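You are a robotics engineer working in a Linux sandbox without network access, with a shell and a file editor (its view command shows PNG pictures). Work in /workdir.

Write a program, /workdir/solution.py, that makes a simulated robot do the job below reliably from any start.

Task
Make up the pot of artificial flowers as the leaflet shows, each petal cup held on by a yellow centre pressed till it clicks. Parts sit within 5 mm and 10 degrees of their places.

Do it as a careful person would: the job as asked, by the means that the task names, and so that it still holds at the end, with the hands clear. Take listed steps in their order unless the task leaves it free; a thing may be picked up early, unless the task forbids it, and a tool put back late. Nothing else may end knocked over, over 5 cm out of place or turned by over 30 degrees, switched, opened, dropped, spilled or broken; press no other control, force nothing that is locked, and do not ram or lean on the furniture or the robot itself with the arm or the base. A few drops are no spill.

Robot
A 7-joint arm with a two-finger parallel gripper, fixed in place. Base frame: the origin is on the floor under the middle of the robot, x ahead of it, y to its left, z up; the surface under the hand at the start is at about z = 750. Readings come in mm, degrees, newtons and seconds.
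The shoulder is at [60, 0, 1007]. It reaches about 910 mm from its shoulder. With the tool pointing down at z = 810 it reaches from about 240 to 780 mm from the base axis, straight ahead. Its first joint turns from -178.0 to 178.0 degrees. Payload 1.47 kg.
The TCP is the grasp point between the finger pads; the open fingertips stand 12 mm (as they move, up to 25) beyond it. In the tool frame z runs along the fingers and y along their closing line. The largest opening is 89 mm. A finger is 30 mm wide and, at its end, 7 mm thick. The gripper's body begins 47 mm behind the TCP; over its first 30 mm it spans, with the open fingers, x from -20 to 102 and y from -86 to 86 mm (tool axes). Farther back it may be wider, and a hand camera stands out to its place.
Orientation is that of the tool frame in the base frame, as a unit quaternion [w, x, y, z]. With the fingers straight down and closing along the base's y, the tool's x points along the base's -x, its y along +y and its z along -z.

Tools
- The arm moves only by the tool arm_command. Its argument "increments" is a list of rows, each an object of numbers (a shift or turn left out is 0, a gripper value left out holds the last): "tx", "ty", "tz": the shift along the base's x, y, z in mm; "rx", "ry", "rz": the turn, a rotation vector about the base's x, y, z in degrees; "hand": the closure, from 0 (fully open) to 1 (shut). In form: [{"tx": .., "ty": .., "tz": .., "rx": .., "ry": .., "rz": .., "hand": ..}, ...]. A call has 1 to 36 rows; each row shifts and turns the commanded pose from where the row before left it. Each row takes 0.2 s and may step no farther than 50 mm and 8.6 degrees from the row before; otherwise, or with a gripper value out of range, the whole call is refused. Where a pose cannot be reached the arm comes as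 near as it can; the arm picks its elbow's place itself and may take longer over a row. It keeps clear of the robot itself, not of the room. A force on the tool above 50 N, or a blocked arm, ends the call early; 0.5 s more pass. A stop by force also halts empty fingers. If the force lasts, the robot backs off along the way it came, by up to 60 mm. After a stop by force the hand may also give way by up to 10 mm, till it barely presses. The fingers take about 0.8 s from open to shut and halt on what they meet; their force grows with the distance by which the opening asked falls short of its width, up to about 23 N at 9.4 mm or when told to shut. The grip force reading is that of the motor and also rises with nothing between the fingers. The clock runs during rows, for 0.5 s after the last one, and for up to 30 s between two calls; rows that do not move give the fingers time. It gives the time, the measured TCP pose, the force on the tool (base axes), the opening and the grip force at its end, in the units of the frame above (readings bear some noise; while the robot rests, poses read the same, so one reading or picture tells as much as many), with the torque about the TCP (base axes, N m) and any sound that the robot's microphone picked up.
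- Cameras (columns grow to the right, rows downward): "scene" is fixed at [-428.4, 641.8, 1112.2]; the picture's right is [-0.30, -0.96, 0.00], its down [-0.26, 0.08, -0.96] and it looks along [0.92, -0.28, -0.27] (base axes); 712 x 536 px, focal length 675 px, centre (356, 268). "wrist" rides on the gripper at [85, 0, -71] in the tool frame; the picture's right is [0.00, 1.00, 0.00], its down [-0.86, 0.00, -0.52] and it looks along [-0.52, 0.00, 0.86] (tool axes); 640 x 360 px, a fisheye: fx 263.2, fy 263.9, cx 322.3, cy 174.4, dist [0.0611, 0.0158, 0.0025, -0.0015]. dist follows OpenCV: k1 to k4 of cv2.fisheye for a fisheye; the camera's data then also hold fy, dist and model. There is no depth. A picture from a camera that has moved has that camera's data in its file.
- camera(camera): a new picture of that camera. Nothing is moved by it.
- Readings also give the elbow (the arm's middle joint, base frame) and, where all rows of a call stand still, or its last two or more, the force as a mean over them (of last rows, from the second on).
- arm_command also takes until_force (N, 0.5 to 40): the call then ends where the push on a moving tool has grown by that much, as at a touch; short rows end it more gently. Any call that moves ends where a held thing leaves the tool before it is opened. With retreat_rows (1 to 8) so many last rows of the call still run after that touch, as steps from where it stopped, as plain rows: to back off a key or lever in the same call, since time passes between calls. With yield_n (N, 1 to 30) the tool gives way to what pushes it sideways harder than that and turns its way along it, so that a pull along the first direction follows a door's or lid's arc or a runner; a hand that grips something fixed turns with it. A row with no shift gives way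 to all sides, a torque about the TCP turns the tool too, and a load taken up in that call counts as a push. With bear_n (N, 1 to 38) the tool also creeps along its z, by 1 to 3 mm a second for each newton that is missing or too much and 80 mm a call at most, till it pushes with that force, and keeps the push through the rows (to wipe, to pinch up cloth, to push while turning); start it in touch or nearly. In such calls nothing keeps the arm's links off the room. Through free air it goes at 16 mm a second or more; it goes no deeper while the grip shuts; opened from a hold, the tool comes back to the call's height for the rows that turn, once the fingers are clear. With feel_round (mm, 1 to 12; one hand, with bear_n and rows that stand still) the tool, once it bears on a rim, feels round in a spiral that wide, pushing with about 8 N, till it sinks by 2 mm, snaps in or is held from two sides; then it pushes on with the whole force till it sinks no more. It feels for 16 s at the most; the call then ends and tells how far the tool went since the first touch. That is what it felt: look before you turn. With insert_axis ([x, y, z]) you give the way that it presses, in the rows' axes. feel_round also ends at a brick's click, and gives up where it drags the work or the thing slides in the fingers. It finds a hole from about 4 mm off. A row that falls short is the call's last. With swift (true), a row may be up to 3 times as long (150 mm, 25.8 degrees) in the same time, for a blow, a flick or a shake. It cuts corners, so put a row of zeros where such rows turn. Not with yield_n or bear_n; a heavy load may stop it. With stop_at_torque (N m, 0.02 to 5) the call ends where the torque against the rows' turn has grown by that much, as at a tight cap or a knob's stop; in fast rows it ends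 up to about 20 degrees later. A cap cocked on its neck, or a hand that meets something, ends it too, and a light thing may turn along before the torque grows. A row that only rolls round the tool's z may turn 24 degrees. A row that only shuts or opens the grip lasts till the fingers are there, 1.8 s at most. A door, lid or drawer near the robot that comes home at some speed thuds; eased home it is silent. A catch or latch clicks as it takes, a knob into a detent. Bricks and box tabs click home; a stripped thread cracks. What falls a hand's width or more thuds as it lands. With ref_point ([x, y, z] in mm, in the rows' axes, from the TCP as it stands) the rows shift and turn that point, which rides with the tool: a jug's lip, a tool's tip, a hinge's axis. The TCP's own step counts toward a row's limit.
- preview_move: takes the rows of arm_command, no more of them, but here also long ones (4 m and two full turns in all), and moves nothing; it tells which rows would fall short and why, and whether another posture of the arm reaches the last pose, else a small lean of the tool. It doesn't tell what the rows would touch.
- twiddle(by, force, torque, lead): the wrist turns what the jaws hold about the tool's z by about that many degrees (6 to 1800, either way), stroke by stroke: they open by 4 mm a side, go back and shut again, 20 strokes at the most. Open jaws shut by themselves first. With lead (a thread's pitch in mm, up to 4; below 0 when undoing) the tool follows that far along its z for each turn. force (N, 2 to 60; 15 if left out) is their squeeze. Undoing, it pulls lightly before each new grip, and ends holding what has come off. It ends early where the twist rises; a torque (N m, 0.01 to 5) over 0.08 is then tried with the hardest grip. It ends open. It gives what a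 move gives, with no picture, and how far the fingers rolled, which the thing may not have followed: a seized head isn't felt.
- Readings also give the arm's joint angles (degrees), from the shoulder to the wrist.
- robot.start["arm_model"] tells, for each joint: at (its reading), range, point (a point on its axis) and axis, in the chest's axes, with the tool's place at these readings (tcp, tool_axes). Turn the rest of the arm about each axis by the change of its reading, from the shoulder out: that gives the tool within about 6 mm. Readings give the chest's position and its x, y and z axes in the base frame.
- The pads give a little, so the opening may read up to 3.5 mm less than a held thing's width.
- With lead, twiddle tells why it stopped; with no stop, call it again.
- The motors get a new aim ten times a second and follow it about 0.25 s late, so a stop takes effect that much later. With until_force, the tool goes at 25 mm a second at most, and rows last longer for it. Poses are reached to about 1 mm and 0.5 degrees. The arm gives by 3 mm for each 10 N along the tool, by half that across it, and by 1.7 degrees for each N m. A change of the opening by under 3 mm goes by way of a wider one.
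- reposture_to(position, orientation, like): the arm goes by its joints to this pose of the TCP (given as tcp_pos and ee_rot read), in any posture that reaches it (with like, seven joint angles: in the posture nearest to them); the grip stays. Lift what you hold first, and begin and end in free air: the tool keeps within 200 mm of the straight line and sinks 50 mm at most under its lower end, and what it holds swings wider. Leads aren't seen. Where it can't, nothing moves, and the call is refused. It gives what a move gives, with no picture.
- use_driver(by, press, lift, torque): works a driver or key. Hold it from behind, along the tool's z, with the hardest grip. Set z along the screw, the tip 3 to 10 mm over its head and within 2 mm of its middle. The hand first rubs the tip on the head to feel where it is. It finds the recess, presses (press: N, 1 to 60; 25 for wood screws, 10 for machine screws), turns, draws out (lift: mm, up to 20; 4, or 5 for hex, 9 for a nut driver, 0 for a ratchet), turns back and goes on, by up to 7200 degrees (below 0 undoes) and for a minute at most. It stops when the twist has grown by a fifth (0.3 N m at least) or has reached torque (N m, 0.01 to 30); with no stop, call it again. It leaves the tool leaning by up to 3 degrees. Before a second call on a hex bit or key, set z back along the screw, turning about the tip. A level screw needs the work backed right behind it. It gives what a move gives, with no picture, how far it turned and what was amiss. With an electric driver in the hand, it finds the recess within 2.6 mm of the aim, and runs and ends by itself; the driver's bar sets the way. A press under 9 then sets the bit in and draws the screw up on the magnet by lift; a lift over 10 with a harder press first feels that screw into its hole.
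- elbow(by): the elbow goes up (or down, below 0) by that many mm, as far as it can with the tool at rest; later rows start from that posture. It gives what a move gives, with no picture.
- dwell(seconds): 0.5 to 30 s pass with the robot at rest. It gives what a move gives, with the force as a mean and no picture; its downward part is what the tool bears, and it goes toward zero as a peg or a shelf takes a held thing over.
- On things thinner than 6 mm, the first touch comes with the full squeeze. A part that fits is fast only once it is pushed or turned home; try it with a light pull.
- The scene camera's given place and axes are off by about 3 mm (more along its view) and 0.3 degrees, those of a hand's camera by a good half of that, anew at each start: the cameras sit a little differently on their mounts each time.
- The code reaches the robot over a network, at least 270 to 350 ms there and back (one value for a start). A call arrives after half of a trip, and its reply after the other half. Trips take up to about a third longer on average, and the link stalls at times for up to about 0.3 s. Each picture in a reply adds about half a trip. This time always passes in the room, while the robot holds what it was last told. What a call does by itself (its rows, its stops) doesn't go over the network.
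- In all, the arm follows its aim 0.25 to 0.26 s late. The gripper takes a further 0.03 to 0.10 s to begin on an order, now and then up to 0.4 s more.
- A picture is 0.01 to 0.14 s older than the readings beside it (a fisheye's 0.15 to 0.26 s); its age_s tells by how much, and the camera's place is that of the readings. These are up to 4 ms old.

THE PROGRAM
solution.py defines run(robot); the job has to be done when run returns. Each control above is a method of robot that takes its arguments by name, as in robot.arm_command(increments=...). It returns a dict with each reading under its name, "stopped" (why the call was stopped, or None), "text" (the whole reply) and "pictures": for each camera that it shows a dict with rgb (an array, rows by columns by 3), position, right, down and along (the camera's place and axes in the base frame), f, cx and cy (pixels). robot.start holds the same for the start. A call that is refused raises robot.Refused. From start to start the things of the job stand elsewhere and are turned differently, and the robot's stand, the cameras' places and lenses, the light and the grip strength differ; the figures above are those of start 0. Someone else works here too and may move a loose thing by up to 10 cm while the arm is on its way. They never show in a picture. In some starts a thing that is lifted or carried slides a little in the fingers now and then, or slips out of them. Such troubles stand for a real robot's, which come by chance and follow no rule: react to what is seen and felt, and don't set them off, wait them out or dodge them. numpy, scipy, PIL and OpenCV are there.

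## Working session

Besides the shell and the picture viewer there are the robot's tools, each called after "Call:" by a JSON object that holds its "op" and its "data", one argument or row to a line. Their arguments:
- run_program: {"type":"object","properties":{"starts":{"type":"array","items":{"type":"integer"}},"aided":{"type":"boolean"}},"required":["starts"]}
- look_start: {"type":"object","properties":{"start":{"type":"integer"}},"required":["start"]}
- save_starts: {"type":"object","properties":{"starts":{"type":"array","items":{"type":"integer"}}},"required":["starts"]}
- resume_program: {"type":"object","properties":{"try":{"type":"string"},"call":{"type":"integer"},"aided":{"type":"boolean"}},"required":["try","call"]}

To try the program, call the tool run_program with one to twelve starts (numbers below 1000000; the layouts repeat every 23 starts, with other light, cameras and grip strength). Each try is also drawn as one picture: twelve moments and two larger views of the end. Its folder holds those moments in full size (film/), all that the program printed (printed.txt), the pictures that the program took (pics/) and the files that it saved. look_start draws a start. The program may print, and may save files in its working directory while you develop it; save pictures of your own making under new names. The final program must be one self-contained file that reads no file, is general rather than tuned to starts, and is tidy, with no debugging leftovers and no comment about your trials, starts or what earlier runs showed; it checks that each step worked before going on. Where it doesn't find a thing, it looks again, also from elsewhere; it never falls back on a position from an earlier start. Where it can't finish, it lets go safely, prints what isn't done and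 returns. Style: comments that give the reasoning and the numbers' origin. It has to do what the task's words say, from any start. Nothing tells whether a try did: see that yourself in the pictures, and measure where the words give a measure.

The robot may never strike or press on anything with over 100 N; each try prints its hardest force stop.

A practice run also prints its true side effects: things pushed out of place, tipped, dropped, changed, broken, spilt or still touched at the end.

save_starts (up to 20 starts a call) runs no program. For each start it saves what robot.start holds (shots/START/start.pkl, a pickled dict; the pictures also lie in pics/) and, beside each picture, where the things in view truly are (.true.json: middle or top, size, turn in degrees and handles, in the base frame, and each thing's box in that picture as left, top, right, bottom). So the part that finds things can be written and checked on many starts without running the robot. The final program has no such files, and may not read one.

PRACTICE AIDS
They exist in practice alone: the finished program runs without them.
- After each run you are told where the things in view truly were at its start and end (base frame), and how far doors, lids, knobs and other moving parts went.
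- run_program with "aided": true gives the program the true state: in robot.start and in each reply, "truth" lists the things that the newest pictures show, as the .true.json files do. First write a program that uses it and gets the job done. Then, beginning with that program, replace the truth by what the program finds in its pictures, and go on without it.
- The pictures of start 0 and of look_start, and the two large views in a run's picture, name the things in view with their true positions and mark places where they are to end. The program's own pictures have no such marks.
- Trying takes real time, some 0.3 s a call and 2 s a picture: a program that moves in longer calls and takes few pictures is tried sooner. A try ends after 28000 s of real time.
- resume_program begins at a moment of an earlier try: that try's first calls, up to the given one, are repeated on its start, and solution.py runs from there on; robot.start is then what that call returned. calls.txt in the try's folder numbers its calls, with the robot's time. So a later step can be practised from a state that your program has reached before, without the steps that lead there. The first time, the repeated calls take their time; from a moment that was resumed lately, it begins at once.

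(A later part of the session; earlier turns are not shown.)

Call:
{"op": "run_program", "data": {
  "starts": [0,1,2,3,4,5,6,7,8,9,10,11],
  "aided": true
}}

```text
start 0: the program ran to its end; ended at 33 s after 20 calls; force stops 0; side effects: none; picture: runs/015_start0/film.png
truly, at the start (base frame, mm): square pot middle [413.0, 414.0, 791.0], turned -50.0 degrees; stem block middle [141.0, 590.0, 775.0], turned -91.0 degrees; flower stem middle [395.0, 579.0, 825.0], turned -45.0 degrees; petal cup middle [481.0, 322.0, 770.0], turned 14.0 degrees; flower stem middle [357.0, 618.0, 825.0], turned -45.0 degrees; petal cup middle [535.0, 223.0, 770.0], turned 122.0 degrees; flower stem middle [318.0, 658.0, 825.0], turned -45.0 degrees; petal cup middle [375.0, 267.0, 770.0], turned 100.0 degrees; flower stem middle [280.0, 697.0, 825.0], turned -45.0 degrees; petal cup middle [472.0, 162.0, 770.0], turned -99.0 degrees; leaf sprig middle [296.0, 510.0, 773.0], turned 169.0 degrees; leaf sprig middle [110.0, 517.0, 771.0], turned -25.0 degrees; leaf sprig middle [235.0, 362.0, 770.0], turned -82.0 degrees; leaf sprig middle [226.0, 593.0, 774.0], turned 7.0 degrees; bud spike middle [581.0, 369.0, 848.0], turned -45.0 degrees; flower centre middle [622.0, 280.0, 770.0], turned -121.0 degrees
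truly, at the end (base frame, mm): square pot middle [413.0, 414.0, 791.0], turned -50.0 degrees; stem block middle [141.0, 590.0, 775.0], turned -91.0 degrees; flower stem middle [395.0, 579.0, 825.0], turned -45.0 degrees; petal cup middle [481.0, 322.0, 770.0], turned 14.0 degrees; flower stem middle [357.0, 618.0, 825.0], turned -45.0 degrees; petal cup middle [535.0, 223.0, 770.0], turned 122.0 degrees; flower stem middle [318.0, 658.0, 825.0], turned -45.0 degrees; petal cup middle [375.0, 267.0, 770.0], turned 100.0 degrees; flower stem middle [280.0, 697.0, 825.0], turned -45.0 degrees; petal cup middle [472.0, 162.0, 770.0], turned -99.0 degrees; leaf sprig middle [296.0, 510.0, 773.0], turned 169.0 degrees; leaf sprig middle [110.0, 517.0, 771.0], turned -25.0 degrees; leaf sprig middle [235.0, 362.0, 770.0], turned -82.0 degrees; leaf sprig middle [226.0, 593.0, 774.0], turned 7.0 degrees; bud spike middle [581.0, 369.0, 848.0], turned -45.0 degrees; flower centre middle [622.0, 280.0, 770.0], turned -121.0 degrees

start 1: the program ran to its end; ended at 36 s after 20 calls; force stops 0; side effects: none; picture: runs/015_start1/film.png
truly, at the start (base frame, mm): square pot middle [485.0, -19.0, 791.0], turned 118.0 degrees; stem block middle [331.0, -17.0, 775.0], turned -91.0 degrees; flower stem middle [543.0, 98.0, 825.0], turned -91.0 degrees; petal cup middle [416.0, -143.0, 770.0], turned -146.0 degrees; flower stem middle [544.0, 153.0, 825.0], turned -91.0 degrees; petal cup middle [444.0, -247.0, 770.0], turned 57.0 degrees; flower stem middle [545.0, 208.0, 825.0], turned -91.0 degrees; petal cup middle [272.0, -92.0, 770.0], turned 126.0 degrees; flower stem middle [546.0, 263.0, 825.0], turned -91.0 degrees; petal cup middle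 [325.0, -249.0, 770.0], turned 42.0 degrees; leaf sprig middle [286.0, 97.0, 770.0], turned 135.0 degrees; leaf sprig middle [518.0, 185.0, 789.0], turned 59.0 degrees; leaf sprig middle [398.0, 327.0, 768.0], turned -12.0 degrees; leaf sprig middle [258.0, 206.0, 768.0], turned 110.0 degrees; bud spike middle [522.0, -181.0, 848.0], turned -91.0 degrees; flower centre middle [518.0, -298.0, 770.0], turned -111.0 degrees
truly, at the end (base frame, mm): square pot middle [485.0, -19.0, 791.0], turned 118.0 degrees; stem block middle [331.0, -17.0, 775.0], turned -91.0 degrees; flower stem middle [543.0, 98.0, 825.0], turned -91.0 degrees; petal cup middle [416.0, -143.0, 770.0], turned -146.0 degrees; flower stem middle [544.0, 153.0, 825.0], turned -91.0 degrees; petal cup middle [444.0, -247.0, 770.0], turned 57.0 degrees; flower stem middle [545.0, 208.0, 825.0], turned -91.0 degrees; petal cup middle [272.0, -92.0, 770.0], turned 126.0 degrees; flower stem middle [546.0, 263.0, 825.0], turned -91.0 degrees; petal cup middle [325.0, -249.0, 770.0], turned 42.0 degrees; leaf sprig middle [286.0, 97.0, 770.0], turned 135.0 degrees; leaf sprig middle [518.0, 185.0, 789.0], turned 59.0 degrees; leaf sprig middle [398.0, 327.0, 768.0], turned -12.0 degrees; leaf sprig middle [258.0, 206.0, 768.0], turned 110.0 degrees; bud spike middle [522.0, -181.0, 848.0], turned -91.0 degrees; flower centre middle [518.0, -298.0, 770.0], turned -111.0 degrees

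start 2: the program ran to its end; ended at 37 s after 20 calls; force stops 0; side effects: none; picture: runs/015_start2/film.png
truly, at the start (base frame, mm): square pot middle [502.0, -9.0, 791.0], turned -89.0 degrees; stem block middle [367.0, -11.0, 775.0], turned -89.0 degrees; flower stem middle [575.0, 112.0, 825.0], turned -89.0 degrees; petal cup middle [433.0, -125.0, 770.0], turned -89.0 degrees; flower stem middle [574.0, 167.0, 825.0], turned -89.0 degrees; petal cup middle [435.0, -210.0, 770.0], turned -89.0 degrees; flower stem middle [573.0, 222.0, 825.0], turned -89.0 degrees; petal cup middle [289.0, -82.0, 766.0], turned 14.0 degrees; flower stem middle [572.0, 277.0, 825.0], turned -89.0 degrees; petal cup middle [333.0, -178.0, 770.0], turned 153.0 degrees; leaf sprig middle [420.0, 78.0, 773.0], turned 52.0 degrees; leaf sprig middle [568.0, -55.0, 773.0], turned -26.0 degrees; leaf sprig middle [506.0, 322.0, 768.0], turned 140.0 degrees; leaf sprig middle [389.0, 234.0, 773.0], turned 53.0 degrees; bud spike middle [564.0, -168.0, 848.0], turned -89.0 degrees; flower centre middle [639.0, -274.0, 762.0], turned -8.0 degrees
truly, at the end (base frame, mm): square pot middle [502.0, -9.0, 791.0], turned -89.0 degrees; stem block middle [367.0, -11.0, 775.0], turned -89.0 degrees; flower stem middle [575.0, 112.0, 825.0], turned -89.0 degrees; petal cup middle [433.0, -125.0, 770.0], turned -89.0 degrees; flower stem middle [574.0, 167.0, 825.0], turned -89.0 degrees; petal cup middle [435.0, -210.0, 770.0], turned -89.0 degrees; flower stem middle [573.0, 222.0, 825.0], turned -89.0 degrees; petal cup middle [289.0, -82.0, 766.0], turned 14.0 degrees; flower stem middle [572.0, 277.0, 825.0], turned -89.0 degrees; petal cup middle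 [333.0, -178.0, 770.0], turned 153.0 degrees; leaf sprig middle [420.0, 78.0, 773.0], turned 52.0 degrees; leaf sprig middle [568.0, -55.0, 773.0], turned -26.0 degrees; leaf sprig middle [506.0, 322.0, 768.0], turned 140.0 degrees; leaf sprig middle [389.0, 234.0, 773.0], turned 53.0 degrees; bud spike middle [564.0, -168.0, 848.0], turned -89.0 degrees; flower centre middle [639.0, -274.0, 762.0], turned -8.0 degrees

start 3: the program ran to its end; ended at 36 s after 20 calls; force stops 0; side effects: none; picture: runs/015_start3/film.png
truly, at the start (base frame, mm): square pot middle [541.0, 41.0, 791.0], turned -65.0 degrees; stem block middle [355.0, 17.0, 775.0], turned -118.0 degrees; flower stem middle [592.0, 151.0, 825.0], turned -89.0 degrees; petal cup middle [497.0, -66.0, 770.0], turned -82.0 degrees; flower stem middle [591.0, 206.0, 825.0], turned -89.0 degrees; petal cup middle [465.0, -186.0, 770.0], turned -107.0 degrees; flower stem middle [591.0, 261.0, 825.0], turned -89.0 degrees; petal cup middle [340.0, -91.0, 770.0], turned -113.0 degrees; flower stem middle [590.0, 316.0, 825.0], turned -89.0 degrees; petal cup middle [340.0, -188.0, 770.0], turned -55.0 degrees; leaf sprig middle [465.0, 335.0, 772.0], turned 90.0 degrees; leaf sprig middle [301.0, 300.0, 767.0], turned -167.0 degrees; leaf sprig middle [403.0, 81.0, 773.0], turned -25.0 degrees; leaf sprig middle [550.0, 338.0, 777.0], turned 110.0 degrees; bud spike middle [580.0, -129.0, 848.0], turned -89.0 degrees; flower centre middle [709.0, -224.0, 762.0], turned 131.0 degrees
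truly, at the end (base frame, mm): square pot middle [541.0, 41.0, 791.0], turned -65.0 degrees; stem block middle [355.0, 17.0, 775.0], turned -118.0 degrees; flower stem middle [592.0, 151.0, 825.0], turned -89.0 degrees; petal cup middle [497.0, -66.0, 770.0], turned -82.0 degrees; flower stem middle [591.0, 206.0, 825.0], turned -89.0 degrees; petal cup middle [465.0, -186.0, 770.0], turned -107.0 degrees; flower stem middle [591.0, 261.0, 825.0], turned -89.0 degrees; petal cup middle [340.0, -91.0, 770.0], turned -113.0 degrees; flower stem middle [590.0, 316.0, 825.0], turned -89.0 degrees; petal cup middle [340.0, -188.0, 770.0], turned -55.0 degrees; leaf sprig middle [465.0, 335.0, 772.0], turned 90.0 degrees; leaf sprig middle [301.0, 300.0, 767.0], turned -167.0 degrees; leaf sprig middle [403.0, 81.0, 773.0], turned -25.0 degrees; leaf sprig middle [550.0, 338.0, 777.0], turned 110.0 degrees; bud spike middle [580.0, -129.0, 848.0], turned -89.0 degrees; flower centre middle [709.0, -224.0, 762.0], turned 131.0 degrees

start 4: the program ran to its end; ended at 33 s after 20 calls; force stops 0; side effects: none; picture: runs/015_start4/film.png
truly, at the start (base frame, mm): square pot middle [441.0, 406.0, 791.0], turned 75.0 degrees; stem block middle [313.0, 307.0, 775.0], turned 40.0 degrees; flower stem middle [434.0, 528.0, 825.0], turned -44.0 degrees; petal cup middle [496.0, 289.0, 770.0], turned -140.0 degrees; flower stem middle [394.0, 566.0, 825.0], turned -46.0 degrees; petal cup middle [566.0, 202.0, 770.0], turned -44.0 degrees; flower stem middle [354.0, 604.0, 825.0], turned -44.0 degrees; petal cup middle [445.0, 181.0, 770.0], turned -6.0 degrees; flower stem middle [315.0, 642.0, 825.0], turned -44.0 degrees; petal cup middle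 [507.0, 141.0, 770.0], turned -44.0 degrees; leaf sprig middle [189.0, 524.0, 774.0], turned 23.0 degrees; leaf sprig middle [489.0, 565.0, 768.0], turned -170.0 degrees; leaf sprig middle [375.0, 519.0, 773.0], turned -130.0 degrees; leaf sprig middle [167.0, 534.0, 768.0], turned -139.0 degrees; bud spike middle [626.0, 324.0, 848.0], turned -44.0 degrees; flower centre middle [792.0, 322.0, 762.0], turned 77.0 degrees
truly, at the end (base frame, mm): square pot middle [441.0, 406.0, 791.0], turned 75.0 degrees; stem block middle [313.0, 307.0, 775.0], turned 40.0 degrees; flower stem middle [434.0, 528.0, 825.0], turned -44.0 degrees; petal cup middle [496.0, 289.0, 770.0], turned -140.0 degrees; flower stem middle [394.0, 566.0, 825.0], turned -46.0 degrees; petal cup middle [566.0, 202.0, 770.0], turned -44.0 degrees; flower stem middle [354.0, 604.0, 825.0], turned -44.0 degrees; petal cup middle [445.0, 181.0, 770.0], turned -6.0 degrees; flower stem middle [315.0, 642.0, 825.0], turned -44.0 degrees; petal cup middle [507.0, 141.0, 770.0], turned -44.0 degrees; leaf sprig middle [189.0, 524.0, 774.0], turned 23.0 degrees; leaf sprig middle [489.0, 565.0, 768.0], turned -170.0 degrees; leaf sprig middle [375.0, 519.0, 773.0], turned -130.0 degrees; leaf sprig middle [167.0, 534.0, 768.0], turned -139.0 degrees; bud spike middle [626.0, 324.0, 848.0], turned -44.0 degrees; flower centre middle [792.0, 322.0, 762.0], turned 77.0 degrees

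start 5: the program ran to its end; ended at 33 s after 20 calls; force stops 0; side effects: none; picture: runs/015_start5/film.png
truly, at the start (base frame, mm): square pot middle [441.0, 422.0, 791.0], turned -45.0 degrees; stem block middle [323.0, 344.0, 775.0], turned 162.0 degrees; flower stem middle [410.0, 560.0, 825.0], turned -45.0 degrees; petal cup middle [503.0, 326.0, 770.0], turned -30.0 degrees; flower stem middle [372.0, 599.0, 825.0], turned -45.0 degrees; petal cup middle [549.0, 263.0, 770.0], turned 70.0 degrees; flower stem middle [333.0, 639.0, 825.0], turned -45.0 degrees; petal cup middle [396.0, 269.0, 770.0], turned 132.0 degrees; flower stem middle [294.0, 678.0, 825.0], turned -45.0 degrees; petal cup middle [448.0, 135.0, 770.0], turned -138.0 degrees; leaf sprig middle [95.0, 507.0, 771.0], turned -12.0 degrees; leaf sprig middle [512.0, 555.0, 768.0], turned -12.0 degrees; leaf sprig middle [275.0, 439.0, 792.0], turned 114.0 degrees; leaf sprig middle [235.0, 592.0, 773.0], turned -57.0 degrees; bud spike middle [597.0, 351.0, 848.0], turned -45.0 degrees; flower centre middle [742.0, 346.0, 762.0], turned -68.0 degrees
truly, at the end (base frame, mm): square pot middle [441.0, 422.0, 791.0], turned -45.0 degrees; stem block middle [323.0, 344.0, 775.0], turned 162.0 degrees; flower stem middle [410.0, 560.0, 825.0], turned -45.0 degrees; petal cup middle [503.0, 326.0, 770.0], turned -30.0 degrees; flower stem middle [372.0, 599.0, 825.0], turned -45.0 degrees; petal cup middle [549.0, 263.0, 770.0], turned 70.0 degrees; flower stem middle [333.0, 639.0, 825.0], turned -45.0 degrees; petal cup middle [396.0, 269.0, 770.0], turned 132.0 degrees; flower stem middle [294.0, 678.0, 825.0], turned -45.0 degrees; petal cup middle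 [448.0, 135.0, 770.0], turned -138.0 degrees; leaf sprig middle [95.0, 507.0, 771.0], turned -12.0 degrees; leaf sprig middle [512.0, 555.0, 768.0], turned -12.0 degrees; leaf sprig middle [275.0, 439.0, 792.0], turned 114.0 degrees; leaf sprig middle [235.0, 592.0, 773.0], turned -57.0 degrees; bud spike middle [597.0, 351.0, 848.0], turned -45.0 degrees; flower centre middle [742.0, 346.0, 762.0], turned -68.0 degrees

start 6: the program ran to its end; ended at 34 s after 20 calls; force stops 0; side effects: none; picture: runs/015_start6/film.png
truly, at the start (base frame, mm): square pot middle [402.0, 388.0, 791.0], turned -45.0 degrees; stem block middle [264.0, 312.0, 775.0], turned -166.0 degrees; flower stem middle [370.0, 526.0, 825.0], turned -45.0 degrees; petal cup middle [446.0, 272.0, 770.0], turned 97.0 degrees; flower stem middle [331.0, 565.0, 825.0], turned -45.0 degrees; petal cup middle [510.0, 181.0, 770.0], turned 162.0 degrees; flower stem middle [293.0, 604.0, 825.0], turned -45.0 degrees; petal cup middle [309.0, 174.0, 764.0], turned 49.0 degrees; flower stem middle [254.0, 643.0, 825.0], turned -45.0 degrees; petal cup middle [426.0, 91.0, 770.0], turned 158.0 degrees; leaf sprig middle [535.0, 446.0, 768.0], turned 101.0 degrees; leaf sprig middle [77.0, 436.0, 770.0], turned -140.0 degrees; leaf sprig middle [264.0, 382.0, 773.0], turned -55.0 degrees; leaf sprig middle [162.0, 601.0, 770.0], turned -67.0 degrees; bud spike middle [558.0, 318.0, 848.0], turned -45.0 degrees; flower centre middle [682.0, 194.0, 756.0], turned -135.0 degrees
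truly, at the end (base frame, mm): square pot middle [402.0, 388.0, 791.0], turned -45.0 degrees; stem block middle [264.0, 312.0, 775.0], turned -166.0 degrees; flower stem middle [370.0, 526.0, 825.0], turned -45.0 degrees; petal cup middle [446.0, 272.0, 770.0], turned 97.0 degrees; flower stem middle [331.0, 565.0, 825.0], turned -45.0 degrees; petal cup middle [510.0, 181.0, 770.0], turned 162.0 degrees; flower stem middle [293.0, 604.0, 825.0], turned -45.0 degrees; petal cup middle [309.0, 174.0, 764.0], turned 49.0 degrees; flower stem middle [254.0, 643.0, 825.0], turned -45.0 degrees; petal cup middle [426.0, 91.0, 770.0], turned 158.0 degrees; leaf sprig middle [535.0, 446.0, 768.0], turned 101.0 degrees; leaf sprig middle [77.0, 436.0, 770.0], turned -140.0 degrees; leaf sprig middle [264.0, 382.0, 773.0], turned -55.0 degrees; leaf sprig middle [162.0, 601.0, 770.0], turned -67.0 degrees; bud spike middle [558.0, 318.0, 848.0], turned -45.0 degrees; flower centre middle [682.0, 194.0, 756.0], turned -135.0 degrees

start 7: the program ran to its end; ended at 36 s after 20 calls; force stops 0; side effects: none; picture: runs/015_start7/film.png
truly, at the start (base frame, mm): square pot middle [508.0, 107.0, 791.0], turned -90.0 degrees; stem block middle [336.0, 138.0, 775.0], turned 46.0 degrees; flower stem middle [584.0, 227.0, 825.0], turned -90.0 degrees; petal cup middle [478.0, 1.0, 770.0], turned -2.0 degrees; flower stem middle [584.0, 282.0, 825.0], turned -90.0 degrees; petal cup middle [475.0, -83.0, 770.0], turned 158.0 degrees; flower stem middle [584.0, 337.0, 825.0], turned -90.0 degrees; petal cup middle [396.0, 30.0, 770.0], turned -108.0 degrees; flower stem middle [584.0, 392.0, 825.0], turned -90.0 degrees; petal cup middle [337.0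, -120.0, 770.0], turned -47.0 degrees; leaf sprig middle [666.0, -36.0, 768.0], turned 102.0 degrees; leaf sprig middle [520.0, 445.0, 768.0], turned 148.0 degrees; leaf sprig middle [447.0, 307.0, 773.0], turned -8.0 degrees; leaf sprig middle [369.0, 279.0, 776.0], turned -165.0 degrees; bud spike middle [568.0, -53.0, 848.0], turned -90.0 degrees; flower centre middle [593.0, -142.0, 770.0], turned 75.0 degrees
truly, at the end (base frame, mm): square pot middle [508.0, 107.0, 791.0], turned -90.0 degrees; stem block middle [336.0, 138.0, 775.0], turned 46.0 degrees; flower stem middle [584.0, 227.0, 825.0], turned -90.0 degrees; petal cup middle [478.0, 1.0, 770.0], turned -2.0 degrees; flower stem middle [584.0, 282.0, 825.0], turned -90.0 degrees; petal cup middle [475.0, -83.0, 770.0], turned 158.0 degrees; flower stem middle [584.0, 337.0, 825.0], turned -90.0 degrees; petal cup middle [396.0, 30.0, 770.0], turned -108.0 degrees; flower stem middle [584.0, 392.0, 825.0], turned -90.0 degrees; petal cup middle [337.0, -120.0, 770.0], turned -47.0 degrees; leaf sprig middle [666.0, -36.0, 768.0], turned 102.0 degrees; leaf sprig middle [520.0, 445.0, 768.0], turned 148.0 degrees; leaf sprig middle [447.0, 307.0, 773.0], turned -8.0 degrees; leaf sprig middle [369.0, 279.0, 776.0], turned -165.0 degrees; bud spike middle [568.0, -53.0, 848.0], turned -90.0 degrees; flower centre middle [593.0, -142.0, 770.0], turned 75.0 degrees

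start 8: the program ran to its end; ended at 33 s after 20 calls; force stops 0; side effects: none; picture: runs/015_start8/film.png
truly, at the start (base frame, mm): square pot middle [313.0, 433.0, 791.0], turned 139.0 degrees; stem block middle [212.0, 369.0, 775.0], turned -16.0 degrees; flower stem middle [292.0, 586.0, 825.0], turned -43.0 degrees; petal cup middle [363.0, 320.0, 770.0], turned -43.0 degrees; flower stem middle [252.0, 624.0, 825.0], turned -43.0 degrees; petal cup middle [425.0, 261.0, 770.0], turned -43.0 degrees; flower stem middle [213.0, 662.0, 825.0], turned -43.0 degrees; petal cup middle [269.0, 306.0, 770.0], turned 110.0 degrees; flower stem middle [173.0, 700.0, 825.0], turned -43.0 degrees; petal cup middle [322.0, 231.0, 770.0], turned 133.0 degrees; leaf sprig middle [91.0, 567.0, 773.0], turned 75.0 degrees; leaf sprig middle [393.0, 563.0, 768.0], turned 170.0 degrees; leaf sprig middle [197.0, 578.0, 773.0], turned 139.0 degrees; leaf sprig middle [28.0, 522.0, 773.0], turned -165.0 degrees; bud spike middle [485.0, 383.0, 848.0], turned -43.0 degrees; flower centre middle [607.0, 342.0, 770.0], turned -151.0 degrees
truly, at the end (base frame, mm): square pot middle [313.0, 433.0, 791.0], turned 139.0 degrees; stem block middle [212.0, 369.0, 775.0], turned -16.0 degrees; flower stem middle [292.0, 586.0, 825.0], turned -43.0 degrees; petal cup middle [363.0, 320.0, 770.0], turned -43.0 degrees; flower stem middle [252.0, 624.0, 825.0], turned -43.0 degrees; petal cup middle [425.0, 261.0, 770.0], turned -43.0 degrees; flower stem middle [213.0, 662.0, 825.0], turned -43.0 degrees; petal cup middle [269.0, 306.0, 770.0], turned 110.0 degrees; flower stem middle [173.0, 700.0, 825.0], turned -43.0 degrees; petal cup middle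 [322.0, 231.0, 770.0], turned 133.0 degrees; leaf sprig middle [91.0, 567.0, 773.0], turned 75.0 degrees; leaf sprig middle [393.0, 563.0, 768.0], turned 170.0 degrees; leaf sprig middle [197.0, 578.0, 773.0], turned 139.0 degrees; leaf sprig middle [28.0, 522.0, 773.0], turned -165.0 degrees; bud spike middle [485.0, 383.0, 848.0], turned -43.0 degrees; flower centre middle [607.0, 342.0, 770.0], turned -151.0 degrees

start 9: the program ran to its end; ended at 33 s after 20 calls; force stops 0; side effects: none; picture: runs/015_start9/film.png
truly, at the start (base frame, mm): square pot middle [436.0, 354.0, 791.0], turned -43.0 degrees; stem block middle [314.0, 261.0, 775.0], turned 153.0 degrees; flower stem middle [399.0, 491.0, 825.0], turned -43.0 degrees; petal cup middle [473.0, 200.0, 770.0], turned 59.0 degrees; flower stem middle [358.0, 528.0, 825.0], turned -43.0 degrees; petal cup middle [535.0, 167.0, 770.0], turned -43.0 degrees; flower stem middle [318.0, 566.0, 825.0], turned -43.0 degrees; petal cup middle [383.0, 105.0, 764.0], turned -141.0 degrees; flower stem middle [278.0, 603.0, 825.0], turned -43.0 degrees; petal cup middle [478.0, 56.0, 770.0], turned -165.0 degrees; leaf sprig middle [306.0, 497.0, 773.0], turned 151.0 degrees; leaf sprig middle [275.0, 540.0, 775.0], turned 84.0 degrees; leaf sprig middle [260.0, 307.0, 780.0], turned 179.0 degrees; leaf sprig middle [119.0, 430.0, 773.0], turned -127.0 degrees; bud spike middle [594.0, 289.0, 848.0], turned -43.0 degrees; flower centre middle [675.0, 246.0, 770.0], turned -160.0 degrees
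truly, at the end (base frame, mm): square pot middle [436.0, 354.0, 791.0], turned -43.0 degrees; stem block middle [314.0, 261.0, 775.0], turned 153.0 degrees; flower stem middle [399.0, 491.0, 825.0], turned -43.0 degrees; petal cup middle [473.0, 200.0, 770.0], turned 59.0 degrees; flower stem middle [358.0, 528.0, 825.0], turned -43.0 degrees; petal cup middle [535.0, 167.0, 770.0], turned -43.0 degrees; flower stem middle [318.0, 566.0, 825.0], turned -43.0 degrees; petal cup middle [383.0, 105.0, 764.0], turned -141.0 degrees; flower stem middle [278.0, 603.0, 825.0], turned -43.0 degrees; petal cup middle [478.0, 56.0, 770.0], turned -165.0 degrees; leaf sprig middle [306.0, 497.0, 773.0], turned 151.0 degrees; leaf sprig middle [275.0, 540.0, 775.0], turned 84.0 degrees; leaf sprig middle [260.0, 307.0, 780.0], turned 179.0 degrees; leaf sprig middle [119.0, 430.0, 773.0], turned -127.0 degrees; bud spike middle [594.0, 289.0, 848.0], turned -43.0 degrees; flower centre middle [675.0, 246.0, 770.0], turned -160.0 degrees

start 10: the program ran to its end; ended at 33 s after 20 calls; force stops 0; side effects: none; picture: runs/015_start10/film.png
truly, at the start (base frame, mm): square pot middle [386.0, 508.0, 791.0], turned 112.0 degrees; stem block middle [238.0, 391.0, 775.0], turned -139.0 degrees; flower stem middle [335.0, 632.0, 825.0], turned -45.0 degrees; petal cup middle [422.0, 401.0, 770.0], turned 135.0 degrees; flower stem middle [296.0, 671.0, 825.0], turned -45.0 degrees; petal cup middle [503.0, 321.0, 770.0], turned 170.0 degrees; flower stem middle [257.0, 710.0, 825.0], turned -45.0 degrees; petal cup middle [330.0, 322.0, 770.0], turned -171.0 degrees; flower stem middle [218.0, 749.0, 825.0], turned -45.0 degrees; petal cup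 middle [383.0, 170.0, 764.0], turned -143.0 degrees; leaf sprig middle [282.0, 589.0, 773.0], turned -147.0 degrees; leaf sprig middle [55.0, 610.0, 773.0], turned -43.0 degrees; leaf sprig middle [122.0, 489.0, 773.0], turned -116.0 degrees; leaf sprig middle [95.0, 679.0, 770.0], turned -132.0 degrees; bud spike middle [522.0, 424.0, 848.0], turned -45.0 degrees; flower centre middle [655.0, 347.0, 770.0], turned -61.0 degrees
truly, at the end (base frame, mm): square pot middle [386.0, 508.0, 791.0], turned 112.0 degrees; stem block middle [238.0, 391.0, 775.0], turned -139.0 degrees; flower stem middle [335.0, 632.0, 825.0], turned -45.0 degrees; petal cup middle [422.0, 401.0, 770.0], turned 135.0 degrees; flower stem middle [296.0, 671.0, 825.0], turned -45.0 degrees; petal cup middle [503.0, 321.0, 770.0], turned 170.0 degrees; flower stem middle [257.0, 710.0, 825.0], turned -45.0 degrees; petal cup middle [330.0, 322.0, 770.0], turned -171.0 degrees; flower stem middle [218.0, 749.0, 825.0], turned -45.0 degrees; petal cup middle [383.0, 170.0, 764.0], turned -143.0 degrees; leaf sprig middle [282.0, 589.0, 773.0], turned -147.0 degrees; leaf sprig middle [55.0, 610.0, 773.0], turned -43.0 degrees; leaf sprig middle [122.0, 489.0, 773.0], turned -116.0 degrees; leaf sprig middle [95.0, 679.0, 770.0], turned -132.0 degrees; bud spike middle [522.0, 424.0, 848.0], turned -45.0 degrees; flower centre middle [655.0, 347.0, 770.0], turned -61.0 degrees

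start 11: the program ran to its end; ended at 35 s after 20 calls; force stops 0; side effects: none; picture: runs/015_start11/film.png
truly, at the start (base frame, mm): square pot middle [469.0, 383.0, 791.0], turned 87.0 degrees; stem block middle [307.0, 293.0, 775.0], turned -45.0 degrees; flower stem middle [371.0, 526.0, 825.0], turned -45.0 degrees; petal cup middle [434.0, 257.0, 770.0], turned -45.0 degrees; flower stem middle [332.0, 565.0, 825.0], turned -45.0 degrees; petal cup middle [461.0, 197.0, 770.0], turned -134.0 degrees; flower stem middle [293.0, 604.0, 825.0], turned -45.0 degrees; petal cup middle [296.0, 186.0, 764.0], turned -163.0 degrees; flower stem middle [254.0, 643.0, 825.0], turned -45.0 degrees; petal cup middle [421.0, 88.0, 770.0], turned 131.0 degrees; leaf sprig middle [249.0, 451.0, 773.0], turned -138.0 degrees; leaf sprig middle [267.0, 509.0, 773.0], turned -3.0 degrees; leaf sprig middle [219.0, 321.0, 773.0], turned 44.0 degrees; leaf sprig middle [120.0, 588.0, 765.0], turned 170.0 degrees; bud spike middle [558.0, 317.0, 848.0], turned -45.0 degrees; flower centre middle [682.0, 272.0, 770.0], turned 150.0 degrees
truly, at the end (base frame, mm): square pot middle [469.0, 383.0, 791.0], turned 87.0 degrees; stem block middle [307.0, 293.0, 775.0], turned -45.0 degrees; flower stem middle [371.0, 526.0, 825.0], turned -45.0 degrees; petal cup middle [434.0, 257.0, 770.0], turned -45.0 degrees; flower stem middle [332.0, 565.0, 825.0], turned -45.0 degrees; petal cup middle [461.0, 197.0, 770.0], turned -134.0 degrees; flower stem middle [293.0, 604.0, 825.0], turned -45.0 degrees; petal cup middle [296.0, 186.0, 764.0], turned -163.0 degrees; flower stem middle [254.0, 643.0, 825.0], turned -45.0 degrees; petal cup middle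 [421.0, 88.0, 770.0], turned 131.0 degrees; leaf sprig middle [249.0, 451.0, 773.0], turned -138.0 degrees; leaf sprig middle [267.0, 509.0, 773.0], turned -3.0 degrees; leaf sprig middle [219.0, 321.0, 773.0], turned 44.0 degrees; leaf sprig middle [120.0, 588.0, 765.0], turned 170.0 degrees; bud spike middle [558.0, 317.0, 848.0], turned -45.0 degrees; flower centre middle [682.0, 272.0, 770.0], turned 150.0 degrees
```

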